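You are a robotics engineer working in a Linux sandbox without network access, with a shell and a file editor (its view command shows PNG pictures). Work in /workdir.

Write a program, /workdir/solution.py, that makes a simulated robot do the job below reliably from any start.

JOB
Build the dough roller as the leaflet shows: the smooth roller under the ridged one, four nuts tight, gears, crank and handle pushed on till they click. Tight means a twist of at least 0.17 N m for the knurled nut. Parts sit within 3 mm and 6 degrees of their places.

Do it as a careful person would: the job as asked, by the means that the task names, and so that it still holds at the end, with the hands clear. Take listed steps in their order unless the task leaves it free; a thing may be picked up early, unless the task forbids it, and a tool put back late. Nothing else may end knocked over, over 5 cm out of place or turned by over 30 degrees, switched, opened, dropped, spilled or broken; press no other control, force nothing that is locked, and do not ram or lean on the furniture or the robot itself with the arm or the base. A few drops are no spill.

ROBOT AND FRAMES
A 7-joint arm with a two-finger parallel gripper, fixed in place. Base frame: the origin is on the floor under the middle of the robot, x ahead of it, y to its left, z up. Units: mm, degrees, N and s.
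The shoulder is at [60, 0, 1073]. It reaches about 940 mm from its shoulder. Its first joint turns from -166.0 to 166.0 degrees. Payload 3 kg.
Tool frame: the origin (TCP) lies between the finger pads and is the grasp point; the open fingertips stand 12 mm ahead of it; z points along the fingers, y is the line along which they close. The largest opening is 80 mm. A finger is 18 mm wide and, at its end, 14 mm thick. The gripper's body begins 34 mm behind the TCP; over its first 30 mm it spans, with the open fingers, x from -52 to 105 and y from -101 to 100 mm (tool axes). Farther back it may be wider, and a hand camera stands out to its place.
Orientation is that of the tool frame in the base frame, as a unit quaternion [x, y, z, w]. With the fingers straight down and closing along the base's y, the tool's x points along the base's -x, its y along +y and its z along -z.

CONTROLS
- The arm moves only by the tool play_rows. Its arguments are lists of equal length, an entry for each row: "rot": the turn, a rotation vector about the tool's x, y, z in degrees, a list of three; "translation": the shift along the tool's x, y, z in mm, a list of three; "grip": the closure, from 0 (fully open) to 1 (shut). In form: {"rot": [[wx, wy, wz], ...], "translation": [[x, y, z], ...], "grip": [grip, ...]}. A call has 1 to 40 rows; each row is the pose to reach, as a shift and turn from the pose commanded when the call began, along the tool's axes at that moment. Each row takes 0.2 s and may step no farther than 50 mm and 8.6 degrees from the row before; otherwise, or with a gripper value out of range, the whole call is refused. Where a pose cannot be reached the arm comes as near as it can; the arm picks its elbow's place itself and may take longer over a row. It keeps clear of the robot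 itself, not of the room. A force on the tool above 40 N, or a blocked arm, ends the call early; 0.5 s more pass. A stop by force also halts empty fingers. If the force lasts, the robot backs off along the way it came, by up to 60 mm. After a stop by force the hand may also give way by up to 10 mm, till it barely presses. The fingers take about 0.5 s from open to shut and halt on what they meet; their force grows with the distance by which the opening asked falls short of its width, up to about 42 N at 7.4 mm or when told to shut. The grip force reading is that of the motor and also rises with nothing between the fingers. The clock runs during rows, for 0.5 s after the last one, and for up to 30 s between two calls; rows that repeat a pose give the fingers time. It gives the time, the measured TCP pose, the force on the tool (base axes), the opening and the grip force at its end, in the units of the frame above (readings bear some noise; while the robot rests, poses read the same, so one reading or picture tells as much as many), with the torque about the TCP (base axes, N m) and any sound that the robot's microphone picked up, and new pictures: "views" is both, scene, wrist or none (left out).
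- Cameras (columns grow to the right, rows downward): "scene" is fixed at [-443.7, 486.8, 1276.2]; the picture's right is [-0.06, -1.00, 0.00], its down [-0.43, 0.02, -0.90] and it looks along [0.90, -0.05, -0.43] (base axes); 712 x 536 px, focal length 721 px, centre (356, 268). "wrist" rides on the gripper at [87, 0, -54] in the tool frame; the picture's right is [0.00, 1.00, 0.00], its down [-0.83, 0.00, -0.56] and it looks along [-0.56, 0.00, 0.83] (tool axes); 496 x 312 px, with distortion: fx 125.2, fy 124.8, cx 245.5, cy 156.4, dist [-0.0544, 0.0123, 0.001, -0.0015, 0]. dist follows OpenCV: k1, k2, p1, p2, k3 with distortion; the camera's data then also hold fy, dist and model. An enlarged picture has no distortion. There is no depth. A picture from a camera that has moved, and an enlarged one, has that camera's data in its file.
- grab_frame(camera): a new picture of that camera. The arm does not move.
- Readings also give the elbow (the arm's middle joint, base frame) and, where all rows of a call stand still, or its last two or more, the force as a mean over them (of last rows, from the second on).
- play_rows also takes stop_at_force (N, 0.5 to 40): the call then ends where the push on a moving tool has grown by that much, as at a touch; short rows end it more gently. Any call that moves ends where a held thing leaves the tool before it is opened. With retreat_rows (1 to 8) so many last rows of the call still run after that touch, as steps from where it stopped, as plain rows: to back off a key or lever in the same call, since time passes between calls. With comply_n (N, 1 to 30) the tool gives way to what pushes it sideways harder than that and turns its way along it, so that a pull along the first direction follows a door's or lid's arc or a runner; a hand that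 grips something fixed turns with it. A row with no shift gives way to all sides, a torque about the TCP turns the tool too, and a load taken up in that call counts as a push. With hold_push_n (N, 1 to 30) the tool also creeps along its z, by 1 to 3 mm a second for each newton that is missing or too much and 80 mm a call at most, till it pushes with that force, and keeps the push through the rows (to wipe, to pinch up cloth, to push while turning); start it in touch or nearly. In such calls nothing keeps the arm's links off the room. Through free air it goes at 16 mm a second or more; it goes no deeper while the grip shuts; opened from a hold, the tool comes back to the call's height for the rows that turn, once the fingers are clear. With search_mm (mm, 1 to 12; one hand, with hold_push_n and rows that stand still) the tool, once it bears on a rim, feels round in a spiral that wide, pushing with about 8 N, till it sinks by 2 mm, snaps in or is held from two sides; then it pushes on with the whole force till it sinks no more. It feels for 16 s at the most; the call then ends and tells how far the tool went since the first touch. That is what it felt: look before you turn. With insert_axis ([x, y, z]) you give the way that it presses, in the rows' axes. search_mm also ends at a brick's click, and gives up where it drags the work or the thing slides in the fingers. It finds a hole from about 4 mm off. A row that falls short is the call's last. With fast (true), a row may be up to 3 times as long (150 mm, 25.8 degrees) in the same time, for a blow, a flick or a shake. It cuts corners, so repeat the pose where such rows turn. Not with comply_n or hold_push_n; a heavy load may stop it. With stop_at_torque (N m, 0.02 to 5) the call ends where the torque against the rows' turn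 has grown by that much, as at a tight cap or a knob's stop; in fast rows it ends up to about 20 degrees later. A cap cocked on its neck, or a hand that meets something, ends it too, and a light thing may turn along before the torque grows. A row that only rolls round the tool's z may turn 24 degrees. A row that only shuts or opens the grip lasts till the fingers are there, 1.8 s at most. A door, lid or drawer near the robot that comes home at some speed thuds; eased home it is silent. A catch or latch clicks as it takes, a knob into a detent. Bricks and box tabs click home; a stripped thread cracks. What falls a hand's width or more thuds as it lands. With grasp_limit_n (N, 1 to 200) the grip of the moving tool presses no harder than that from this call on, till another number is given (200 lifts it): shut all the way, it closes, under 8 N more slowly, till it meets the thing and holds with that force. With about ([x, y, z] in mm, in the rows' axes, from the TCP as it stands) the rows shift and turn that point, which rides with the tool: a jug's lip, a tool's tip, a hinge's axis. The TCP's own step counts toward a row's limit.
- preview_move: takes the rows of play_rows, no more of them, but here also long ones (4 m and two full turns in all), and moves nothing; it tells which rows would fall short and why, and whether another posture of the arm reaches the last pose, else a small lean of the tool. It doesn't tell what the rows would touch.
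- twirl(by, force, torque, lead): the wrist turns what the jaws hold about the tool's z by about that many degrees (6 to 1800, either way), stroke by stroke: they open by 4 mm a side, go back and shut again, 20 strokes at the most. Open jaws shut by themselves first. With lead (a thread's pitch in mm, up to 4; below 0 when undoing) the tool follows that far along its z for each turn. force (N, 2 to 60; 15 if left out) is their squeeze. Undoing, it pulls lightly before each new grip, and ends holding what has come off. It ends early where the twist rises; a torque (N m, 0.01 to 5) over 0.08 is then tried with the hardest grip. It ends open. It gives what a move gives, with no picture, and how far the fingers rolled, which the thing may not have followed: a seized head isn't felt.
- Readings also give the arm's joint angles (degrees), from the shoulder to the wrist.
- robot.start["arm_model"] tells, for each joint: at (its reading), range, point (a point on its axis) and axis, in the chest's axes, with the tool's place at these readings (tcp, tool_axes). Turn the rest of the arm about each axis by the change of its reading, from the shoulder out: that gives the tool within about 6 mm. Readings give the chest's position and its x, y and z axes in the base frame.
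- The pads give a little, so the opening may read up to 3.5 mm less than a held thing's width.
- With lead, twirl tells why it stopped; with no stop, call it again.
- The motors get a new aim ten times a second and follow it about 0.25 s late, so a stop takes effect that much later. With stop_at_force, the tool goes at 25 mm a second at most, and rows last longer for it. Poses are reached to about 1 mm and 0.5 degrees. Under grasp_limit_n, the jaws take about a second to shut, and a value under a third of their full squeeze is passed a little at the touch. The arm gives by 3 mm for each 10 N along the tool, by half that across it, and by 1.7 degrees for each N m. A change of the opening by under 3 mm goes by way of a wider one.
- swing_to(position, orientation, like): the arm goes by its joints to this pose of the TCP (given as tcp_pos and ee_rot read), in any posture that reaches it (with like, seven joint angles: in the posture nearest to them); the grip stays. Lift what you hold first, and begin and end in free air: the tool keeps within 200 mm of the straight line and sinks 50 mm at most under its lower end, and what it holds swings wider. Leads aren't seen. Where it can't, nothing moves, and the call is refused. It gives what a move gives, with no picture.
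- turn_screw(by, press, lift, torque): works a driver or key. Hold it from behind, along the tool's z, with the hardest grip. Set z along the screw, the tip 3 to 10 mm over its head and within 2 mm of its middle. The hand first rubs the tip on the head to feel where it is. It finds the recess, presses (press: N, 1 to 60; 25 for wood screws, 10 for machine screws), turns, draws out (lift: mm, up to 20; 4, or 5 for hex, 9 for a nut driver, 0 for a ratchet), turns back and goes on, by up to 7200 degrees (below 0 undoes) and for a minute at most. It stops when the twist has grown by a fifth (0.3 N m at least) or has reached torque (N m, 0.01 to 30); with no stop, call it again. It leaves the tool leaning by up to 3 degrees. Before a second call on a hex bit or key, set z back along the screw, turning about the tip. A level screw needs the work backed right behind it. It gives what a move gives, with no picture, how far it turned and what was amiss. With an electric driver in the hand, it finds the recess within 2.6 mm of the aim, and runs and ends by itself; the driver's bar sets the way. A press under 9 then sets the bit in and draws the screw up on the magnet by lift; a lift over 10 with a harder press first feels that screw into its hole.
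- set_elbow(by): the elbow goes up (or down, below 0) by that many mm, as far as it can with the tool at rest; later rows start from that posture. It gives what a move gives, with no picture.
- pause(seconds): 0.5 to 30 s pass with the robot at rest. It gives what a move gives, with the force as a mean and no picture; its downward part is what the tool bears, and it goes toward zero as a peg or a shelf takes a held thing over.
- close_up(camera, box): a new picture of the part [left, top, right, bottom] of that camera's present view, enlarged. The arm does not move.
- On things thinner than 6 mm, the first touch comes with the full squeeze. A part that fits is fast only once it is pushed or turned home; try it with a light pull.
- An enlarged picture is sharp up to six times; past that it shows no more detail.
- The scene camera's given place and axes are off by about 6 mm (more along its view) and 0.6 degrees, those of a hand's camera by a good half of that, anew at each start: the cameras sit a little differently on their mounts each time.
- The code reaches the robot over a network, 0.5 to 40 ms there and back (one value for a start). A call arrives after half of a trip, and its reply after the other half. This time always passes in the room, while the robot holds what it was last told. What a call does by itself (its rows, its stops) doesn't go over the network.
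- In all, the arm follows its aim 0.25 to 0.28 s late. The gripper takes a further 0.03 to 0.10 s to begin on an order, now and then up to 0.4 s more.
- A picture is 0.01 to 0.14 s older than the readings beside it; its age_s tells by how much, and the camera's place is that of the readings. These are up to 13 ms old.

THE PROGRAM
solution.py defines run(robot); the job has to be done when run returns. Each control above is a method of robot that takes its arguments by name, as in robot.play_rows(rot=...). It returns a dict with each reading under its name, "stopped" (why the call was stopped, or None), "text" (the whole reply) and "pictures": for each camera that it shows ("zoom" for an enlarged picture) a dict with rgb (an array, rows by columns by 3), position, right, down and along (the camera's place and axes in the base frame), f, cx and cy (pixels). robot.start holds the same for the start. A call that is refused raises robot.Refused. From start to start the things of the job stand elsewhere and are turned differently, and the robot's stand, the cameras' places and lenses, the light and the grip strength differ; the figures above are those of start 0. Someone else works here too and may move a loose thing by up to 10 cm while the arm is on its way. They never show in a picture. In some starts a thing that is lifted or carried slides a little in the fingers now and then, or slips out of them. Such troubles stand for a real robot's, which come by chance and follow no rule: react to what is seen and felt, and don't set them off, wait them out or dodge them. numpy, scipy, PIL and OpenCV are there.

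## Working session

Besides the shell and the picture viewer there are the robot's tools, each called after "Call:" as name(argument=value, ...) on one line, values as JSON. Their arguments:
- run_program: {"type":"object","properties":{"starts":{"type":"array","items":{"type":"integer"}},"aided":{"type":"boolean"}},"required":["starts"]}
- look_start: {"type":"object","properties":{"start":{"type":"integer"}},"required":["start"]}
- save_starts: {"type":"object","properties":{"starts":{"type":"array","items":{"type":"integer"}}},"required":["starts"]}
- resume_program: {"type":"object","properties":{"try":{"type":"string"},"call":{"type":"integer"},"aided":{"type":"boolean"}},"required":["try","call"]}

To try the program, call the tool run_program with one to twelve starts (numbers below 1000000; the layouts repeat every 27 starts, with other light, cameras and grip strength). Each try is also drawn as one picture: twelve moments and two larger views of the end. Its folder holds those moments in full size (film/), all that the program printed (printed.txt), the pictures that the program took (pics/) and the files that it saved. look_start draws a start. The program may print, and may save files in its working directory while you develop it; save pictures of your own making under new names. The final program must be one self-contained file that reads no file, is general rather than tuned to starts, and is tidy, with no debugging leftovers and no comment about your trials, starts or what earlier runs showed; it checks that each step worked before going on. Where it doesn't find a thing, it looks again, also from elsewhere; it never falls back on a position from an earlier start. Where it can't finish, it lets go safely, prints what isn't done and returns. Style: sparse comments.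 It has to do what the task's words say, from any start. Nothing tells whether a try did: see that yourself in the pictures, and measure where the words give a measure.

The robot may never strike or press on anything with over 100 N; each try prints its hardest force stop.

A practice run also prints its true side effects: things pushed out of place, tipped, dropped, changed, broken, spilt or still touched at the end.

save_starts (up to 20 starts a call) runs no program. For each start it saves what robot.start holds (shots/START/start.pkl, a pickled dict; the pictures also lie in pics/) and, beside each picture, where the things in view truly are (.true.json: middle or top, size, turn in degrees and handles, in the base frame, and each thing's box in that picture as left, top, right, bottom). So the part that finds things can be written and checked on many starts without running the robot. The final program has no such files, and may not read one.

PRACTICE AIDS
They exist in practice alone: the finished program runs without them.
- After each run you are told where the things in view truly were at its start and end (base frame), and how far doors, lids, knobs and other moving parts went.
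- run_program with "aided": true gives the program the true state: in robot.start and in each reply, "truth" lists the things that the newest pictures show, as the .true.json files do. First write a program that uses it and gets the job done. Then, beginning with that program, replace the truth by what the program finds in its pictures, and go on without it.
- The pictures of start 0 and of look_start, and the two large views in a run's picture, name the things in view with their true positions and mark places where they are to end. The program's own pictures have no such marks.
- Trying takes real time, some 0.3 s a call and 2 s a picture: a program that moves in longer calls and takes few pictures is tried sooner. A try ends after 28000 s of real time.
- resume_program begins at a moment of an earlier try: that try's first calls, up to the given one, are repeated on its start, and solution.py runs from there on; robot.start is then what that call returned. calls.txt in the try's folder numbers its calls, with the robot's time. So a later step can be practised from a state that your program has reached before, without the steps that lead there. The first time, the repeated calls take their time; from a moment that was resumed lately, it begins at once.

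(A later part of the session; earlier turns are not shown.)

```bash
cd /workdir/dev; cat src/a_geom.py src/f_arm.py
```

```text
"""Builds the dough roller of the leaflet. Units: mm, degrees, N."""
import itertools

import cv2
import numpy as np
from scipy.spatial import cKDTree
from scipy.spatial.transform import Rotation

cv2.setNumThreads(1)

# ---------------------------------------------------------------- frames

X, Y, Z = np.eye(3)
DOWN = np.diag([-1.0, 1.0, -1.0])


def unit(v):
    v = np.asarray(v, float)
    return v / np.maximum(np.linalg.norm(v, axis=-1, keepdims=True), 1e-12)


def norm(v):
    return float(np.linalg.norm(v))


def turn(axis, degrees=1.0):
    return cv2.Rodrigues(np.asarray(axis, float) * np.radians(degrees))[0]


def rotvec(R):
    return Rotation.from_matrix(R[:3, :3]).as_rotvec(degrees=True)


def pose(p=(0, 0, 0), R=None):
    T = np.eye(4)
    T[:3, 3] = p
    if R is not None:
        T[:3, :3] = R
    return T


def twist(x):
    return pose(x[:3], turn(x[3:6]))


def inv(T):
    return pose(-T[:3, :3].T @ T[:3, 3], T[:3, :3].T)


def apply(T, points):
    return np.asarray(points, float) @ T[:3, :3].T + T[:3, 3]


def shifted(T, d):
    T = np.array(T)
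    T[..., :3, 3] += d
    return T


def raised(T, height):
    return shifted(T, max(0.0, height - T[2, 3]) * Z)


def angle(a, b):
    return float(np.degrees(np.arccos(np.clip(unit(a) @ unit(b), -1, 1))))


def heading(v):
    return np.degrees(np.arctan2(v[..., 1], v[..., 0]))


def wrap(a):
    return (a + 180.0) % 360.0 - 180.0


def align(a, b):
    """The least turn that takes direction a to b."""
    axis = np.cross(unit(a), unit(b))
    if norm(axis) < 1e-9:
        axis = np.cross(a, X if abs(unit(a)[0]) < 0.9 else Y)
    return turn(unit(axis), angle(a, b))


def across(axis):
    a = unit(np.cross(axis, X if abs(axis[0]) < 0.9 else Y))
    return a, np.cross(axis, a)


# ---------------------------------------------------------------- arm

CAMERA = np.array([87.0, 0.0, -53.0])
SIGHT = unit([-0.56, 0.0, 0.83])
BODY = [((-20, -103, -128), (20, 103, -34)), ((-44, -44, -255), (44, 44, -100)), ((-32, -32, -100), (32, 32, -86)),
        ((-52, -17, -85), (-29, 17, -39)), ((69, -15, -82), (107, 15, -41)),
        ((28, -6, -100), (52, 6, -75)), ((50, -6, -90), (76, 6, -64))]


def hand_boxes(opening):
    """Low and high corners of the hand's boxes in the tool's frame; the first four are the fingers."""
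    w = opening / 2
    fingers = [((-9, w, -8), (9, w + 14, 12)), ((-9, -w - 14, -8), (9, -w, 12)),
               ((-10.5, w + 1, -34), (10.5, w + 26, -8)), ((-10.5, -w - 26, -34), (10.5, -w - 1, -8))]
    return np.array(fingers + BODY, float)


def hand_shape(opening):
    s = Shape()
    for lo, hi in hand_boxes(opening)[:5]:
        s.box(lo, hi, edges=False)
    return s.done()


def spin_of(T):
    """The heading that the hand's camera would look along with the lean taken out."""
    x, z = T[..., :3, 0], T[..., :3, 2]
    return heading((z - Z) * x[..., 2:] / (z[..., 2:] - 1) - x)


def tool_axes(spin, lean=(0, 0, 0)):
    return turn(lean) @ turn(Z, spin) @ DOWN


class Kinematics:
    """The arm's joints, in the frame that to_frame leads to from the robot's."""

    def __init__(self, start, to_frame):
        model = start['arm_model']
        chest = to_frame @ pose(start['chest position'], np.array(start['chest axes']).T)
        self.rest = np.array(model['at'], float)
        self.range = np.array(model['range'], float)
        self.range[3, 0] = 30.0
        self.points = apply(chest, model['point'])
        self.axes = unit(np.array(model['axis']) @ chest[:3, :3].T)
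        self.tool = to_frame @ pose(start['tcp_pos'], Rotation.from_quat(start['ee_rot']).as_matrix())
        self.shoulder, self.ahead = self.points[0], heading(chest[:3, 0])

    def forward(self, q):
        R, t = np.tile(np.eye(3), (len(q), 1, 1)), np.zeros((len(q), 3))
        points, axes = [], []
        for j in range(7):
            points.append(R @ self.points[j] + t)
            axes.append(R @ self.axes[j])
            R = R @ Rotation.from_rotvec(np.radians(q[:, j] - self.rest[j])[:, None] * self.axes[j]).as_matrix()
            t = points[-1] - R @ self.points[j]
        return R @ self.tool[:3, :3], R @ self.tool[:3, 3] + t, np.stack(points, 1), np.stack(axes, 1)

    def solve(self, poses):
        """Joint angles, room to the joints' ends (below 0: out of reach), and the joints' places."""
        poses = np.asarray(poses).reshape(-1, 4, 4)
        q = np.tile([0.0, 25, 0, 105, 0, 50, 0], (len(poses), 1))
        azimuth = heading(poses[:, :3, 3] - 150 * poses[:, :3, 2] - self.shoulder)
        q[:, 0] = wrap(azimuth - self.ahead)
        q[:, 6] = wrap(azimuth - spin_of(poses) + 45) - 45
        ease = np.array([1, 1, 0.6, 1, 1, 1, 1])
        for _ in range(20):
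            R, p, points, axes = self.forward(q)
            miss = np.hstack([(poses[:, :3, 3] - p) / 300,
                              Rotation.from_matrix(poses[:, :3, :3] @ R.transpose(0, 2, 1)).as_rotvec()])
            J = np.concatenate([np.cross(axes, p[:, None] - points) / 300, axes], 2) * ease[:, None]
            step = np.degrees(J @ np.linalg.solve(J.transpose(0, 2, 1) @ J + 1e-3 * np.eye(6), miss[..., None]))[..., 0] * ease
            q = np.clip(q + step / np.maximum(1, np.abs(step).max(1, keepdims=True) / 20), *self.range.T)
        room = np.minimum(q - self.range[:, 0], self.range[:, 1] - q).min(1)
        error = 300 * np.linalg.norm(miss, axis=1)
        return q, np.where(error < 1, room, -error), points


def between(A, B, count):
    turning = rotvec(B[:3, :3] @ A[:3, :3].T)
    return [pose(A[:3, 3] + k * (B[:3, 3] - A[:3, 3]), turn(turning * k) @ A[:3, :3])
            for k in (np.arange(count) + 1) / count]


def line(A, B, step=40.0):
    return between(A, B, int(max(norm(B[:3, 3] - A[:3, 3]) / step, norm(rotvec(inv(A) @ B)) / 8)) + 1)


class Arm:
    """The robot's arm and hand camera, with poses in a frame of choice."""

    def __init__(self, robot):
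        self.robot = robot
        self.camera = View(robot.start['pictures']['wrist'])
        self.mount, self.cast = np.eye(4), None
        self.reply, self.heard = robot.start, ''
        self.to_frame = np.eye(4)
        self.rebase(np.eye(4))
        self.aim_opening(self.width)

    def rebase(self, T):
        self.to_frame = inv(T) @ self.to_frame
        self.kinematics = Kinematics(self.robot.start, self.to_frame)
        self.take(self.reply)

    def take(self, reply):
        self.reply = reply
        self.T = self.to_frame @ pose(reply['tcp_pos'], Rotation.from_quat(reply['ee_rot']).as_matrix())
        self.width = reply['grip_width']
        self.force = self.to_frame[:3, :3] @ reply.get('mean force', reply['wrist_force'])
        self.q = np.array(reply['joint angles'], float)
        self.stopped = reply.get('stopped')
        self.text = reply.get('text', '').lower()
        self.heard += ''.join(row for row in self.text.splitlines() if row.startswith('heard'))
        return not self.stopped

    def play(self, poses, **options):
        """Runs through these tool poses and comes to rest; false if the robot stopped on the way."""
        while poses:
            back = inv(self.T)
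            rows, poses = [back @ T for T in poses[:38]], poses[38:]
            rows += rows[-1:] * 2
            if not self.take(self.robot.play_rows(rot=[rotvec(D).tolist() for D in rows],
                                                  translation=[D[:3, 3].tolist() for D in rows],
                                                  grip=[self.closure] * len(rows), **options)):
                return False
            if poses:
                poses = line(self.T, poses[0], 45) + poses[1:]
        return True

    def move(self, T, step=40.0, **options):
        return self.play(line(self.T, T, step), **options)

    def shift(self, d, step=40.0, **options):
        return self.move(shifted(self.T, d), step, **options)

    def roll(self, degrees, step=8.0):
        return self.play(between(self.T, self.T @ pose(R=turn(Z, degrees)), int(abs(degrees) / step) + 1))

    def twist(self, readings):
        """The mean torque on the resting tool about the upright."""
        return np.mean([self.robot.pause(seconds=0.5)['moment'][2] for _ in range(readings)])

    def off(self, T):
        return norm(T[:3, 3] - self.T[:3, 3]), norm(rotvec(inv(T) @ self.T))

    def push(self, direction, force, **options):
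        """Bears on something with a steady force."""
        return self.play([self.T], hold_push_n=force, insert_axis=(direction @ self.T[:3, :3]).tolist(), **options)

    def aim_opening(self, opening):
        self.closure = float(np.clip(1 - opening / 80, 0, 1))

    def grip(self, opening, **options):
        self.aim_opening(opening)
        return self.play([self.T], **options)

    def clicked(self):
        return max(self.heard.rfind('snap'), self.heard.rfind('click')) > self.heard.rfind('pop')

    def reaches(self, T, room=3.0):
        return self.kinematics.solve(T)[1].min() > room

    def within_reach(self, T, room=6.0, most=400):
        inward = unit((self.kinematics.shoulder - T[:3, 3]) * [1, 1, 0])
        poses = [shifted(T, d * inward) for d in np.linspace(0, most, 17)]
        return poses[int(np.argmax(self.kinematics.solve(poses)[1] > room))]

    def over(self, T, height):
        return T if T[2, 3] >= height else self.within_reach(raised(T, height), 1.0, 64)

    def travel(self, T, height):
        """Up to that height, round the shoulder, and down to T; false if it did not get there."""
        start, over = self.over(self.T, height), self.over(T, height)
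        rising = line(self.T, start, 30) + [start] if start[2, 3] > self.T[2, 3] + 3 else []
        if not self.play(rising + self.arc(start, over)):
            return False
        like = self.kinematics.solve(over)[0][0]
        if self.off(over)[0] > 12 or self.off(over)[1] > 4:
            note('swing', self.off(over), self.q, like)  # dev
            if not self.swing(over, like):
                return False
        elif abs(self.q[2] - like[2]) > 30:
            self.take(self.robot.set_elbow(by=150))
            note('elbow', self.off(over), self.q, like)  # dev
        return T[2, 3] > height - 3 and self.off(T)[0] < 5 or self.play(line(self.T, over, 10) + line(over, T, 30))

    def swing(self, T, like):
        T = inv(self.to_frame) @ T
        try:
            return self.take(self.robot.swing_to(position=T[:3, 3].tolist(), like=like.tolist(),
                                                 orientation=Rotation.from_matrix(T[:3, :3]).as_quat().tolist()))
        except self.robot.Refused:
            return False

    def arc(self, A, B):
        centre = self.kinematics.shoulder
        ends = []
        for T, near in ((A, -self.q[6]), (B, -self.kinematics.solve(B)[0][0, 6])):
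            d = T[:3, 3] - centre
            azimuth = self.kinematics.ahead + wrap(heading(d) - self.kinematics.ahead)
            lean = turn(Z, -azimuth) @ rotvec(align(-Z, T[:3, 2]))
            ends.append(np.array([azimuth, norm(d[:2]), d[2], near + wrap(spin_of(T) - azimuth - near), *lean]))

        def at(k):
            s = ends[0] + k * (ends[1] - ends[0])
            about = turn(Z, s[0])
            return pose(centre + about @ [s[1], 0, s[2]], about @ tool_axes(s[3], s[4:]))

        probe = [at(k) for k in np.linspace(0, 1, 7)]
        need = max(max(norm(a[:3, 3] - b[:3, 3]) / 44, norm(rotvec(inv(a) @ b)) / 8) for a, b in zip(probe, probe[1:]))
        steps = np.ones(int(6 * need) + 1)
        if len(steps) > 1:
            steps = np.concatenate([[0.5], steps[1:], [0.5]])
        return [at(k) for k in np.cumsum(steps) / steps.sum()]

    def view(self, picture):
        view = View(picture, self.mount, [(hand_shape(self.width), self.T, 1.5)], self.cast, self.to_frame)
        view.hand = (self.T, self.width)  # dev
        return view

    def wide_picture(self):
        return self.view(self.robot.grab_frame(camera='wrist')['pictures']['wrist'])

    def picture(self, points, zoom=6.0):
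        """An enlarged picture of the hand's camera round these points."""
        q = (apply(inv(self.T), points) - CAMERA) @ np.column_stack([Y, np.cross(SIGHT, Y), SIGHT])
        xy = q[:, :2] / np.maximum(q[:, 2:], 20)
        r2 = np.minimum((xy ** 2).sum(1, keepdims=True), 4)
        camera = self.camera
        uv = xy * (1 + r2 * (camera.dist[0] + r2 * camera.dist[1])) * camera.focal + camera.centre
        size = np.array([camera.width, camera.height], float)
        uv = np.clip(uv, 0, size)
        half = size / 2 * np.clip((np.ptp(uv, axis=0) / size).max(), 1 / zoom, 0.95)
        middle = np.clip((uv.min(0) + uv.max(0)) / 2, half, size - half)
        reply = self.robot.close_up(camera='wrist', box=[*(middle - half).tolist(), *(middle + half).tolist()])
        return self.view(reply['pictures']['zoom'])
```

```bash
cd /workdir/dev; cat src/g_survey.py src/h_world.py
```

```text
# ---------------------------------------------------------------- the base and the camera's mount


class Trouble(Exception):
    """A step that did not work."""


def look_pose(target, R, distance):
    return pose(target - R @ (CAMERA + distance * SIGHT), R)


def around(shape, T, margin):
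    return apply(T, shape.corners + margin * np.sign(shape.corners - shape.middle))


def locate_base(arm):
    arm.rebase(arm.to_frame)
    scene, shoulder = View(arm.robot.grab_frame(camera='scene')['pictures']['scene']), arm.kinematics.shoulder
    guesses = find_base([scene, arm.camera], shoulder)
    for attempt, azimuth in enumerate((0, 35, -35, 70, 15, -15, 50, -50)):
        if guesses:
            offset = guesses[0][1][:3, 3] - shoulder
            azimuth, radius = heading(offset) + 8 * (attempt % 3), np.clip(norm(offset[:2]) - 130 + 40 * (attempt % 3), 330, 650)
        else:
            radius = 420
        arm.travel(pose(shoulder + turn(Z, azimuth) @ [radius, 0, 0], tool_axes(azimuth)), shoulder[2])
        guesses = find_base([scene, arm.wide_picture()], shoulder)
        if guesses:
            T = guesses[0][1]
            view = arm.picture(around(BASE, T, 50))
            away = unit(T[:3, 3] - scene.eye)
            fit = max((fit_pose([view], BASE, shifted(T, d * away), (25, 25, 25, 0.5, 0.5, 5),
                                reaches=(20, 16, 12, 9, 6, 4, 3, 2, 1.2)) for d in (0, -25, 25, -50, 50)), key=lambda f: f.share)
            note('base', guesses[0][0], fit.share, fit.spread, fit.T[:3, 3])  # dev
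            if fit.share > 0.72:
                return fit.T
            guesses = guesses[attempt % 2:]
    raise Trouble('the base was not found')


def board_colour(views):
    points = np.array([(x, y, 0) for x in range(-200, 201, 10) for y in range(-120, 121, 10) if abs(x) > 110 or abs(y) > 85])
    rgb = np.vstack([v.rgb[uv[seen, 1], uv[seen, 0]] for v in views for uv, seen in [in_view(v, points)]]).astype(float)
    rgb = rgb[(rgb.max(1) < 245) & (rgb.max(1) > 50)]
    return np.median(rgb / rgb.mean(1, keepdims=True), axis=0)


def touch_plate(arm):
    """By how much the base's plate lies higher than the pictures say."""
    T = max((pose((0, 0, PLATE + 12), tool_axes(spin)) for spin in (0, 180)), key=lambda T: arm.kinematics.solve(T)[1][0])
    arm.aim_opening(0)
    arm.travel(shifted(T, 20 * Z), 200)
    arm.play(line(arm.T, shifted(T, 7 * Z), 4) + line(shifted(T, 7 * Z), shifted(T, -4 * Z), 1), stop_at_force=2)
    arm.push(-Z, 4)
    error = arm.T[2, 3] - T[2, 3]
    note('touch', error, arm.force)  # dev
    felt = arm.force[2] > 1.5 and abs(error) < 5
    arm.shift(10 * Z)
    arm.aim_opening(80)
    return error if felt else 0.0


def calibrate(arm):
    """Fits the camera's mount and the base together, from all round, and takes the kit's frame."""
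    arm.rebase(locate_base(arm))
    views = []
    for spin, lean in ((0, 22), (90, 25), (90, -22), (250, 0), (180, 22)):
        options = [look_pose((0, 0, 70), tool_axes(spin, k * lean * X), distance) for k in (1, 0.5, 0) for distance in (340, 300)]
        T = next((T for T in options if arm.reaches(T)), None)
        if T is not None and arm.travel(T, 230):
            views.append(arm.picture(around(BASE, np.eye(4), 15)))

    def adjust(loose, reaches):
        terms = [(v, BASE, lambda x, v=v: inv(v.given @ arm.mount @ twist(x[6:])) @ twist(x[:6])) for v in views]
        fit = best_fit(terms, loose, 20, 0.9, reaches=reaches)
        note('mount', fit.x, fit.share, fit.spread, len(views))  # dev
        if fit.share < 0.7:
            raise Trouble('the base could not be measured')
        arm.mount = arm.mount @ twist(fit.x[6:])
        rebase(twist(fit.x[:6]))

    def rebase(T):
        arm.rebase(T)
        for view in views:
            view.given = inv(T) @ view.given
            view.correct(arm.mount)

    adjust((7, 7, 7, 0.3, 0.3, 1.5, 4, 4, 6, 0.5, 0.5, 0.5), (12, 9, 6, 4, 3, 2, 1.2, 0.8, 0.6, 0.6))
    error = touch_plate(arm)
    arm.mount = arm.mount @ pose(-error * np.array([0, np.cross(SIGHT, Y)[2], SIGHT[2]]))
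    rebase(pose(error * Z))
    adjust((1, 1, 0.03, 0.03, 0.03, 0.3, 2, 2, 2, 0.3, 0.3, 0.3), (1.5, 1, 0.8, 0.6))
    note('frame', inv(arm.to_frame)[:3, 3], np.degrees(inv(arm.to_frame)[:2, 2]))  # dev
    for view in views:
        view.blockers = []
    arm.cast = board_colour(views)


def survey(arm, stations):
    """Enlarged pictures of the work surface from these (x, spin)."""
    views = []
    for x, spin in stations:
        if not arm.travel(arm.within_reach(pose((x, -20, 300), tool_axes(spin))), 300):
            continue
        for ahead, side in itertools.product((-100, 110), (-170, 170) if spin == 90 else (-70, 70)):
            cell = [(x, -10, 20) + turn(Z, spin) @ [ahead + 130 * a, side + 190 * b, 0] for a, b in SIGNS]
            if abs(np.mean(cell, 0)[0]) < 520:
                views.append(arm.picture(cell))
    return views
# ---------------------------------------------------------------- what stands where


class Thing:
    def __init__(self, kind, T, built=False):
        self.kind, self.shape, self.built = kind, kind.shape, built
        self.failed = []
        self.untouched = self.examined = self.free = self.tight = False
        self.put(T)

    def put(self, T):
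        """Takes a new pose; a round part's turn about its axis is set level."""
        axis = self.kind.axis
        if axis is not None:
            way = T[:3, :3] @ axis
            facing = turn(Z, heading(way)) if abs(way[2]) < 0.9 else np.eye(3)
            T = pose(T[:3, 3], align(facing @ axis, way) @ facing)
        self.T = T

    @property
    def middle(self):
        return apply(self.T, self.shape.middle)

    @property
    def corners(self):
        return apply(self.T, self.shape.corners)


def off_board(points):
    return np.maximum(BOARD[0] - points[..., :2], points[..., :2] - BOARD[1]).max(-1)


def floor_at(points, margin=2.0):
    return np.where(off_board(points) < margin, 0.0, TABLE)


def gaps(points, poses, lo, hi):
    """For each pose, the least distance from the points to boxes that ride with it."""
    least = np.full(len(poses), 99.0)
    lo, hi = (np.broadcast_to(a, (len(poses),) + a.shape[-2:]).astype(np.float32) for a in (lo, hi))
    middle, half = (lo + hi) / 2, (hi - lo) / 2
    for i in np.array_split(np.arange(len(poses)), len(poses) // 60 + 1) if len(poses) else ():
        corners = box_corners(poses[i], lo[i], hi[i]).reshape(-1, 3)
        near = points[((points > corners.min(0) - 30) & (points < corners.max(0) + 30)).all(1)]
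        if len(near):
            q = (poses[i, :3, :3].transpose(0, 2, 1) @ (near.T - poses[i, :3, 3:])).astype(np.float32)
            for b in range(lo.shape[1]):
                d = np.abs(q - middle[i, b, :, None]) - half[i, b, :, None]
                least[i] = np.minimum(least[i], np.maximum(np.maximum(d[:, 0], d[:, 1]), d[:, 2]).min(1))
    return np.minimum(least, 30)


def box_corners(poses, lo, hi):
    pick = np.array(list(itertools.product((False, True), repeat=3)))
    corners = np.where(pick, hi[..., None, :], lo[..., None, :]).reshape(len(poses), 8 * lo.shape[-2], 3)
    return corners @ poses[:, :3, :3].transpose(0, 2, 1) + poses[:, None, :3, 3]


def jaw_boxes(inner, outer):
    """The hand's boxes, with the fingers anywhere between two openings."""
    inner, outer = np.broadcast_arrays(np.atleast_1d(inner) / 2, np.atleast_1d(outer) / 2)
    lo, hi = (np.tile(corner, (len(inner), 1, 1)) for corner in hand_boxes(0).transpose(1, 0, 2))
    lo[:, [0, 2], 1] += inner[:, None]
    hi[:, [0, 2], 1] += outer[:, None]
    lo[:, [1, 3], 1] -= outer[:, None]
    hi[:, [1, 3], 1] -= inner[:, None]
    return lo, hi


class World:
    def __init__(self):
        self.base = np.eye(4)
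        self.things = []
        self.cradles = []
        self.unknown = []
        self.phantoms = []

    def bodies(self, *without):
        return ([(BASE, self.base)] * (BASE not in without) + [(EASEL, np.eye(4))] + [(kind.cradle, T) for kind, T in self.cradles]
                + [(t.shape, t.T) for t in self.things if t not in without])

    def points(self, *without):
        return np.vstack([apply(T, shape.skin) for shape, T in self.bodies(*without) + [(CLUTTER, T) for T in self.unknown]])

    def loose(self, kind=None):
        return [t for t in self.things if not t.built and kind in (None, t.kind)]

    def built(self, kind=None):
        return [t for t in self.things if t.built and kind in (None, t.kind)]

    def missing(self, kind):
        return kind.count - len(self.loose(kind)) - len(self.built(kind))

    def fixed(self):
        return [t for t in self.built() if t.kind not in (CRANK, HANDLE)]

    def work(self):
        """The base and the parts fixed on it, as one shape."""
        return joined([(BASE, np.eye(4))] + [(t.shape, inv(self.base) @ t.T) for t in self.fixed()])

    def move_base(self, T):
        D = T @ inv(self.base)
        self.base = T
        for thing in self.built():
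            thing.T = D @ thing.T

    def note_cradle(self, thing):
        """A part that has not been handled tells where its cradle stands."""
        kind, T = thing.kind, thing.T
        if thing.untouched and kind.cradle and abs(T[2, 3] + kind.cradle.lo[2]) < 3.5 and abs(T[2, 0]) < 0.08:
            self.cradles = [(k, P) for k, P in self.cradles if k is not kind or norm(P[:3, 3] - T[:3, 3]) > 30]
            self.cradles.append((kind, pose((*T[:2, 3], -kind.cradle.lo[2]), turn(Z, heading(T[:3, 0])))))

    def taken(self, kind):
        """The bodies within which no further part of this kind can lie."""
        return [(shape, T) for shape, T in self.bodies() if shape is not kind.cradle] + [(t.shape, t.T) for t in self.phantoms if t.kind is kind]

    def place(self, thing, T):
        """Takes a measured pose for a loose part, and strikes out its doubles."""
        thing.put(T)
        for other in self.loose(thing.kind):
            if other is not thing and inside([(thing.shape, thing.T)], apply(other.T, thing.kind.paint), 1.0) > 0.15:
                self.things.remove(other)


def hand_room(points, poses, inner, outer):
    """The hand's least distance from the points and the work surface."""
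    lo, hi = (np.broadcast_to(a, (len(poses),) + a.shape[1:]) for a in jaw_boxes(inner, outer))
    corners = box_corners(poses, lo, hi)
    room = (corners[..., 2] - floor_at(corners)).min(1) + 0.5
    for part in (slice(0, 4), slice(4, None)):
        i = np.flatnonzero(room > 0)
        room[i] = np.minimum(room[i], gaps(points, poses[i], lo[i, part], hi[i, part]))
    return room


def load_room(points, poses, shape):
    """The least distance of a carried shape at these poses from the points."""
    return gaps(points, poses, np.array([h.min(0) for h in shape.hulls]), np.array([h.max(0) for h in shape.hulls]))


def arm_room(points, joints):
    """The least distance of the wrist and forearm from the points and the work surface."""
    centres = np.stack([joints[:, 5] + k * (joints[:, 3] - joints[:, 5]) for k in (0, 0.25, 0.5)], 1)
    high = points[points[:, 2] > 30][::3]
    return np.minimum(cKDTree(high).query(centres)[0], centres[..., 2]).min(1) - 75


def at_rest(kind, T, eye):
    """The poses near T, along the line of sight, in which the part lies level on the board, the table or its cradle."""
    ups = [S[:3, :3] @ up for up, _, _ in kind.rests for S in kind.symmetry] + kind.lies
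    if kind.axis is not None:
        level = T[2, :3] - (T[2, :3] @ kind.axis) * kind.axis
        ups = [kind.axis, -kind.axis] + ([unit(level)] if norm(level) > 0.5 else [])
    ups = np.unique(np.round(ups, 6) + 0.0, axis=0)
    leans = np.array([angle(T[2, :3], up) for up in ups])
    sight, poses = T[:3, 3] - eye, []
    for up in ups[leans < min(leans.min() + 7, 40)]:
        R = align(T[:3, :3] @ up, Z) @ T[:3, :3]
        drop = -(kind.shape.corners @ R[2]).min()
        heights = {drop + float(floor_at(T[:3, 3], margin)) for margin in (-10, 10)}
        if kind.cradle and abs(up[0]) < 0.1 and (kind.axis is not None or up[2] > 0.999):
            heights.add(-kind.cradle.lo[2])
        poses += [pose(eye + sight * (z - eye[2]) / sight[2], R) for z in heights if abs(z - T[2, 3]) < 7 + 0.07 * norm(sight)]
    return [P for P in poses if clearance(kind, P, -4).min() > -4]


def clearance(kind, T, margin=0.0):
    skin = apply(T, kind.shape.skin)
    return skin[:, 2] - floor_at(skin, margin)


def refine(views, kind, T, reaches=(3, 2, 1.5, 1, 0.7), tries=0):
    """The best fit near T; lying level counts for more than leaning on the board's edge, and that for more than any other pose."""
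    free = fit_pose(views, kind.shape, T, (5, 5, 4, 4, 4, 5), reaches=reaches, tries=tries)
    eye = min(views, key=lambda v: angle(v.T[:3, 2], free.T[:3, 3] - v.eye)).eye
    level = [fit_pose(views, kind.shape, P, (3, 3, 0.3, 0.2, 0.2, 5), reaches=reaches[-4:]) for P in at_rest(kind, free.T, eye)]
    on_edge = np.ptp(floor_at(apply(free.T, kind.shape.corners))) > 0
    doubt = (0.04 if on_edge else 0.14) + 0.02 * min(abs(clearance(kind, free.T).min()), 5)
    return max(level + [free], key=lambda f: f.share - doubt * (f is free) - 0.006 * min(abs(f.T[2, 3] - T[2, 3]), 6))


def evidence(views, shape, T, rival):
    """Edges found less edges missed, among those that the rival pose would not have."""
    total = 0.0
    others = cKDTree(apply(rival, shape.rows[:, :3]))
    for view in views:
        M = view.to_camera @ T
        points, uv, normals, weights = seen_edges(view, shape, M)
        own = (others.query(apply(T, points))[0] > 2.2) & (cKDTree(shape.rows[:, :3]).query(points)[0] < 0.01) if len(points) else []
        if np.any(own):
            scale = view.focal[0] / norm(M[:3, 3])
            offset, contrast = view.find_edges(uv[own], normals[own], max(1.5, 0.8 * scale))
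            hit = np.clip((contrast - 1) / 5, 0, 1) * (np.abs(offset) < max(1.2, 0.7 * scale))
            total += min(1.0, scale / 2) * (weights[own] * (hit - 0.4)).sum()
    return total


def right_way_round(views, kind, T, trust=0.0):
    for twin in kind.twins:
        rival = T @ twin
        lead = evidence(views, kind.shape, T, rival) - evidence(views, kind.shape, rival, T) + 0.7 * (T[2, 2] - rival[2, 2]) * (kind.axis is None)
        note('  twin', kind.name, lead, T[2, 2])  # dev
        if lead + trust < 0:
            T = rival
    return T


def agreement(views, kind, T):
    return match(views, kind, T[None, :3, :3], T[None, :3, 3])[0]


def in_line(views, kind, T, P):
    """Whether a part at P would account for the colour that is seen at T."""
    paint, back = apply(T, kind.paint), inv(P)
    shares = [kind.shape.hides(apply(back, v.eye), apply(back, 2 * paint - v.eye), 2.0).mean() for v in views if in_view(v, paint)[1].any()]
    return bool(shares) and np.mean(shares) > 0.6 or inside([(kind.shape, P)], paint, 2.0) > 0


def locate(views, kind, spots, rests, heights, world, close=None):
    """The fits of the missing parts of a kind, which clash with nothing known; close views may decide among them."""
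    found, taken = [], world.taken(kind)
    for T in search(views, kind, spots, rests, heights, taken):
        fit = refine(close, kind, T, (4, 3, 2, 1.5, 1, 0.7), 4) if close else refine(views, kind, T, (3, 2, 1.5, 1))
        agreed = agreement(views, kind, fit.T)
        clear = clearance(kind, fit.T, -8).min() > -4 and inside(taken, apply(fit.T, kind.paint), 1.0) <= 0.15
        if clear and fit.share > (0.38 if agreed > 0.3 else 0.45) and agreed > 0.22:
            found.append((fit.share + agreed, fit))
    chosen = []
    for merit, fit in sorted(found, key=lambda f: -f[0]):
        if len(chosen) < world.missing(kind) and not any(in_line(views, kind, fit.T, f.T) for f in chosen):
            note('  found', kind.name, merit, fit.share, fit.T[:3, 3], fit.T[2, :3])  # dev
            fit.T = right_way_round(close or views, kind, fit.T)
            chosen.append(fit)
    return chosen


def update(world, views, spots, heights=(0, -10), thorough=False):
    """Strikes out the loose parts that these views do not show where they were, and looks for the missing ones."""
    for thing in world.loose():
        paint = apply(thing.T, thing.kind.paint)
        clear = [v for v in views if in_view(v, paint)[1].all() and
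                 not any(shape.hides(apply(inv(T), v.eye), apply(inv(T), paint)).mean() > 0.3 for shape, T in world.bodies(thing))]
        if clear and agreement(clear, thing.kind, thing.T) < 0.1:
            note('  gone', thing.kind.name, thing.T[:3, 3], agreement(clear, thing.kind, thing.T))  # dev
            world.things.remove(thing)
    world.unknown = []
    for kind in KINDS:
        if world.missing(kind):
            for fit in locate(views, kind, spots, kind.rests if thorough else kind.usual, heights, world):
                world.things.append(Thing(kind, fit.T))
                world.things[-1].untouched = not thorough
                world.note_cradle(world.things[-1])
```

```bash
cd /workdir/dev; cat src/j_job.py
```

```text
# ---------------------------------------------------------------- looking, carrying and picking

STATIONS = [(390, 90), (130, 90), (-130, 90), (-390, 90)]
MORE_STATIONS = [(-400, 0), (-250, 180), (250, 0), (400, 180)]
OVER_LOOSE = 88.0


def grid(xs, ys):
    spots = np.array([(x, y, 0.0) for x in np.arange(*xs, 7) for y in np.arange(*ys, 7)])
    return spots[~EASEL.holds(spots + Z, -5)]


def centred(G):
    """The pads centre a nut that is held along its axis."""
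    axis = np.sign(G[2, 2]) * Z
    if angle(G[:3, 2], axis) < 4 and norm(G[:2, 3]) < 3.5:
        return pose(G[2, 3] * Z, align(G[:3, 2], axis) @ G[:3, :3])
    return G


def alike(A, B):
    return norm(A[:3, 3] - B[:3, 3]) < 3 and norm(rotvec(inv(A) @ B)) < 3


class Handler:
    """Finds, picks up, carries and sets down parts. G is the tool's pose in the frame of the held part."""

    def __init__(self, robot):
        self.arm, self.world = Arm(robot), World()
        self.planner = Planner(self.arm, self.world)
        self.held, self.G, self.span = None, None, 0.0
        self.last_seen = {}

    def take_stock(self, wanted=KINDS, thorough=False):
        spots, views = grid((TABLE_TOP[0, 0], TABLE_TOP[1, 0]), (TABLE_TOP[0, 1], 270)), []
        for stations in (STATIONS, MORE_STATIONS):
            self.go(self.arm.over(self.arm.T, 300))
            views += survey(self.arm, stations)
            keep('survey', dict(views=views, frame=inv(self.arm.to_frame)))  # dev
            update(self.world, views, spots, thorough=thorough)
            if not any(self.world.missing(kind) for kind in wanted):
                return
        if not thorough:
            update(self.world, views, spots, thorough=True)

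    def vantages(self, place):
        """Takes the hand over a place, facing three ways in turn."""
        self.arm.aim_opening(80)
        outward = heading(place - self.arm.kinematics.shoulder)
        for spin in (outward, outward + 90, outward - 90):
            self.go(self.arm.within_reach(pose(place * [1, 0.7, 0] + 260 * Z, tool_axes(spin))))
            yield turn(Z, spin)

    def look_round(self, place, kind=None):
        """Looks over the things near a place, from further sides while one of this kind is missing."""
        place = np.array([*place[:2], 0.0])
        spots, views = grid(place[0] + np.array([-170, 170]), place[1] + np.array([-170, 170])), []
        heights = (0, -10) + (PLATE, 92, GUARD_TOP) * (norm(place - self.world.base[:3, 3]) < 200)
        for R in self.vantages(place):
            views += [self.arm.picture([place + R @ [ahead + 110 * a, 170 * b, 20] for a, b in SIGNS]) for ahead in (-70, 70)]
            keep('round%d' % _state['calls'], dict(views=views, place=place))  # dev
            update(self.world, views, spots, heights, True)
            if not kind or not self.world.missing(kind):
                return

    def examine(self, thing):
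        """Finds from three sides how a part lies, tilted or not; false if it is not there."""
        world, kind, place, views, close = self.world, thing.kind, thing.middle, [], []
        for R in self.vantages(place):
            views.append(self.arm.picture([place + R @ [100 * a, 160 * b, 0] for a, b in SIGNS]))
            close.append(self.photograph(around(kind.shape, thing.T, 30), thing))
        keep('exam%d' % _state['calls'], dict(views=views, close=close, T=thing.T, kind=kind.name, bodies=[(name_of(s), T) for s, T in world.bodies(thing)]))  # dev
        world.things.remove(thing)
        tilts = [(up, (kind.paint.mean(0) - kind.shape.corners).dot(up).max(), 360) for up in sphere(60)]
        spots, heights = grid(*place[:2, None] + [-42, 43]), {-10, 0, round(thing.corners[:, 2].min(), -1)}
        fits = [f for rests in (kind.rests, tilts) for f in locate(views, kind, spots, rests, heights, world, close)[:1]]
        fit = max(fits, key=lambda f: f.share + 0.06 * (f is fits[0]), default=None)
        note('examined', kind.name, [f.share for f in fits], fit and fit.T[:3, 3] - thing.T[:3, 3], fit and fit.T[2, :3])  # dev
        if not fit or fit.share < kind.sharp - 0.15:
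            world.phantoms.append(thing)
            return False
        show(close[0], kind.shape, fit.T)  # dev
        world.things.append(thing)
        world.place(thing, fit.T)
        thing.examined = True
        return True

    def find(self, kind):
        """Looks for a lost part: round the place where it last was, then everywhere."""
        world, place, known = self.world, self.last_seen.pop(kind, None), self.world.loose(kind)
        for near in [True, True] * (place is not None) + [False, False] * (not known):
            if near:
                self.look_round(place, kind)
            else:
                self.take_stock([kind], True)
            if any([self.examine(t) for t in world.loose(kind) if t not in known]):
                return
        world.phantoms = []
        if not world.loose(kind):
            raise Trouble('the %s was not found' % kind.name)

    def lose(self, thing, place, why):
        self.world.things.remove(thing)
        self.last_seen[thing.kind] = place
        raise Trouble('the %s %s' % (thing.kind.name, why))

    def photograph(self, points, *subjects):
        """A picture round these points, which knows what may hide the subjects."""
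        view = self.arm.picture(points)
        view.blockers += [(shape, T, -0.5) for shape, T in self.world.bodies(self.held, *subjects)]
        if self.held and self.held not in subjects:
            view.blockers.append((self.held.shape, self.arm.T @ inv(self.G), 1.0))
        return view

    def measure(self, thing):
        view = self.photograph(around(thing.shape, thing.T, 15), thing)
        fit = refine([view], thing.kind, thing.T, (4, 3, 2, 1.5, 1, 0.7), 25)
        fit.paint = colour_score([view], thing.kind.colour, apply(fit.T, thing.kind.paint)[None])[0]
        note('look', thing.kind.name, fit.share, fit.paint, 'moved', fit.T[:3, 3] - thing.T[:3, 3], rotvec(fit.T @ inv(thing.T)))  # dev
        show(view, thing.shape, fit.T)  # dev
        return view, fit

    def look_at(self, thing):
        view, fit = self.measure(thing)
        if fit.share < (0.45 if thing.examined else thing.kind.sharp) or fit.paint < 0.5 and fit.share < 0.8:
            self.lose(thing, thing.middle, 'is not where it was')
        self.world.place(thing, right_way_round([view], thing.kind, fit.T, 1.5))
        self.world.note_cradle(thing)

    def slipped(self):
        return self.arm.width < self.span - 4

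    def check_hold(self):
        if self.held and self.slipped():
            thing, self.held = self.held, None
            self.arm.grip(min(self.span + 6, 80))
            self.lose(thing, self.arm.T[:3, 3], 'slipped out')

    def measure_hold(self):
        """Measures how the held part lies in the fingers; false if the picture does not tell."""
        self.check_hold()
        thing, arm = self.held, self.arm
        T = arm.T @ inv(self.G)
        view = self.photograph(around(thing.shape, T, 12), thing)
        fit = fit_pose([view], thing.shape, T, (2, 0.7, 2, 1, 3, 1), arm.T, reaches=(3, 2, 1.5, 1, 0.7, 0.5), tries=12, good=0.8)
        if fit.share < thing.kind.sharp:
            wide = fit_pose([view], thing.shape, T, (6, 1, 6, 3, 12, 3), arm.T, reaches=(5, 3, 2, 1.5, 1, 0.7, 0.5), tries=30, good=0.8)
            fit = wide if wide.share > fit.share + 0.1 else fit
        note('hold', thing.kind.name, fit.share, fit.x, fit.sigma)  # dev
        show(view, thing.shape, fit.T)  # dev
        if fit.share > 0.4:
            self.G = centred(inv(fit.T) @ arm.T) if thing.kind is NUT else inv(fit.T) @ arm.T
        return fit.share > 0.4

    def go(self, T):
        """Takes the hand to T by the lowest clear way."""
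        arm = self.arm
        points = self.world.points(self.held)
        far = norm((T[:3, 3] - arm.T[:3, 3])[:2]) > 60

        def room(poses):
            poses = np.array(poses)
            lo, hi = jaw_boxes(0, max(arm.width, 80 * (1 - arm.closure)))
            least = hand_room(points, poses, 0, max(arm.width, 80 * (1 - arm.closure)))
            lowest = box_corners(poses, lo.repeat(len(poses), 0), hi.repeat(len(poses), 0))[..., 2].min(1)
            if self.held:
                carried = poses @ inv(self.G)
                lowest = np.minimum(lowest, (self.held.shape.corners @ carried[:, 2, :3].T).min(0) + carried[:, 2, 3])
                least = np.minimum(least, load_room(points, carried, self.held.shape))
            return np.minimum(least, lowest + 22 - OVER_LOOSE * far)

        need = 22.0 if far else min(22.0, *(room([arm.T, T]) - 1))
        for height in np.arange(min(arm.T[2, 3], T[2, 3]), 440, 20):
            rows = [raised(arm.T, height)] + arm.arc(raised(arm.T, height), raised(T, height))
            rows += [between(A, B, 2)[0] for A, B in zip(rows, rows[1:])]
            if room(rows).min() >= need and arm_room(points, arm.kinematics.solve(rows)[2]).min() > 0:
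                break
        arrived = arm.travel(T, height)
        note('go', T[:3, 3], 'height', height, 'off', arm.off(T), np.round(arm.q), arm.stopped)  # dev
        self.check_hold()
        if not arrived:
            raise Trouble('the arm did not get where it should')

    def pick(self, thing, choice):
        arm = self.arm
        arm.aim_opening(choice.opening)
        thing.untouched = thing.examined = False
        above = choice.above(45)
        if arm.off(above)[0] > 35 or arm.off(above)[1] > 6:
            self.go(above)
        free = arm.play(line(arm.T, above, 5) + line(above, choice.above(30), 8))
        free = free and arm.move(choice.tool, 5, stop_at_force=7)
        if free and arm.off(choice.tool)[0] > 1.3:
            arm.move(choice.tool)
        note('at grasp', arm.T[:3, 3] - choice.tool[:3, 3], arm.force, arm.stopped)  # dev
        if arm.off(choice.tool)[0] < 3:
            G = inv(choice.T) @ arm.T
            arm.grip(0)
            note('gripped', arm.width, choice.width, arm.force)  # dev
            if abs(arm.width - choice.width + 0.7) < 3.5:
                self.held, self.span, self.G = thing, arm.width, G @ pose((0, (inv(G) @ choice.G)[1, 3], 0))
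                on_base = norm((thing.middle - self.world.base[:3, 3])[:2]) < 110
                arm.shift(max(45, (ROD_TOP + 15 - thing.corners[:, 2].min()) * on_base) * Z, 10)
                return self.check_hold()
            arm.grip(choice.opening)
        thing.failed.append(choice.tool)
        arm.shift(50 * between_fingers(Z, arm.T), 10)
        self.look_round(thing.middle)
        raise Trouble('the fingers did not get hold of the ' + thing.kind.name)

    def set_down(self, choice=None):
        """Lowers the held part till it rests, and lets go; the place is chosen anew if the hold does not suit it."""
        arm, thing, planner = self.arm, self.held, self.planner
        for _ in range(3):
            if not choice or not alike(choice.G, self.G):
                choice = (choice and planner.as_held(thing, Seat([choice.T], Z, 27), self.G, self.span)
                          or planner.down_as_held(thing, self.G, self.span) or planner.down_anyhow(thing, self.G, self.span))
            self.go(shifted(choice.T @ self.G, 45 * Z))
            self.measure_hold()
            if alike(choice.G, self.G):
                break
        goal = choice.T @ self.G
        arm.play(line(arm.T, shifted(goal, 35 * Z), 5) + line(shifted(goal, 35 * Z), shifted(goal, -5 * Z), 5), stop_at_force=6)
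        self.check_hold()
        note('set down', thing.kind.name, arm.T[:3, 3] - goal[:3, 3], arm.force, desc(choice))  # dev
        if arm.T[2, 3] > goal[2, 3] + 6:
            self.world.unknown.append(pose((*choice.T[:2, 3], 0)))
            arm.shift(50 * Z, 10)
            raise Trouble('something lies where the %s was to be set down' % thing.kind.name)
        thing.put(choice.T)
        thing.failed, self.held = [], None
        arm.grip(choice.opening)
        arm.shift(60 * Z, 12)

    def stroke(self, thing, spot, way):
        """Presses the shut fingertips on this spot of a part and draws them along; false if they do not get onto it."""
        arm, points = self.arm, self.world.points(thing)
        outward = unit(np.cross(spot - arm.kinematics.shoulder, Z))
        for lean, spin in itertools.product((0 * Z, 20 * unit(np.cross(Z, way)), 25 * outward, 40 * outward), (90, -90, 0, 180)):
            R = tool_axes(heading(way) + spin, lean)
            tips = np.array([(9 * a, 14 * b, 12) for a, b in SIGNS]) @ R.T
            tool = pose(spot - tips[tips[:, 2] < tips[:, 2].min() + 1].mean(0), R)
            path = np.array([tool, shifted(tool, way), shifted(tool, 40 * Z)])
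            _, slack, joints = arm.kinematics.solve(path)
            if hand_room(points, path, 0, 0).min() > 1.5 and slack.min() > 2 and arm_room(points, joints).min() > 0:
                note('  stroke', thing.kind.name, spot, way, lean, spin)  # dev
                arm.aim_opening(0)
                self.go(shifted(tool, 25 * Z))
                met = not arm.play(line(arm.T, shifted(tool, 6 * Z), 5) + line(shifted(tool, 6 * Z), shifted(tool, -4 * Z), 1), stop_at_force=3)
                note('  on it', arm.T[:3, 3] - tool[:3, 3], arm.force, tail(arm))  # dev
                if met:
                    arm.shift(way, 2, hold_push_n=7, insert_axis=(-Z @ R).tolist())
                    note('  stroked', arm.T[:3, 3] - tool[:3, 3], arm.force, tail(arm))  # dev
                arm.shift(60 * Z, 15)
                arm.grip(45)
                return met
        return False

    def pull_clear(self, thing):
        """Draws a part toward the open and into reach; one on the table only along the board's edge."""
        skin, others = apply(thing.T, thing.shape.skin), cKDTree(self.world.points(thing))
        beside = off_board(thing.middle)

        def merit(d):
            edge = 30 - 5 * abs(off_board(thing.middle + d) - beside) if beside > 0 else 15 - off_board(skin + d).max()
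            far = max(norm((thing.middle + d - self.arm.kinematics.shoulder)[:2]) - 740, 0)
            return min(others.query(skin + d)[0].min(), edge, 45) - far

        way = max((50 * turn(Z, a) @ X for a in range(0, 360, 30)), key=lambda d: merit(d / 4) + merit(d / 2) + merit(d))
        if not self.stroke(thing, skin[skin[:, 2] > skin[:, 2].max() - 1.5].mean(0), way):
            self.lose(thing, thing.middle, 'cannot be grasped as it lies')
        thing.put(shifted(thing.T, 0.6 * way))
        thing.untouched = False

    def approach(self, plan):
        self.arm.aim_opening(plan.pick.opening)
        self.go(plan.pick.above(65))
        self.look_at(plan.thing)

    def carry_out(self, plan):
        self.pick(plan.thing, plan.pick)
        self.measure_hold()
        if not plan.final:
            self.set_down(plan.place)

    def clear_site(self, steps):
        for thing, fits in self.planner.hemmed_in(steps):
            plan = self.planner.staged(thing, fits, away=True)
            note('hemmed', thing.kind.name, thing.T[:3, 3], bool(plan))  # dev
            if plan:
                thing.free = True
                self.approach(plan)
                plan = self.planner.renewed(plan) or self.planner.staged(thing, fits, away=True)
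            if plan:
                self.carry_out(plan)

    def fetch(self, kind, seat):
        """Ends with a part of this kind in hand, held so that it can go to the seat."""
        planner, fits, seen = self.planner, None, None
        for _ in range(14):
            if not self.world.loose(kind) or kind in self.last_seen:
                self.find(kind)
            things = self.world.loose(kind)
            fits = fits or planner.fits(things[0], seat)
            plan = seen and (seen.thing.kind is kind and planner.direct(seen.thing, fits) or planner.renewed(seen)) or planner.plan(things, fits)
            if not plan:
                if things[0].examined:
                    self.pull_clear(things[0])
                if not self.examine(things[0]):
                    self.last_seen[kind] = things[0].middle
                seen = None
                continue
            note('plan', plan.thing.kind.name, plan.final, plan.pick.width, plan.pick.G[:3, 3], desc(plan.pick), desc(plan.place))  # dev
            if not seen or seen.thing is not plan.thing or self.arm.off(plan.pick.above(65))[0] > 40:
                self.approach(plan)
                seen = plan
                continue
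            self.carry_out(plan)
            if plan.final:
                return
            seen = None
        raise Trouble('no grasp of the %s suits its place' % kind.name)
```

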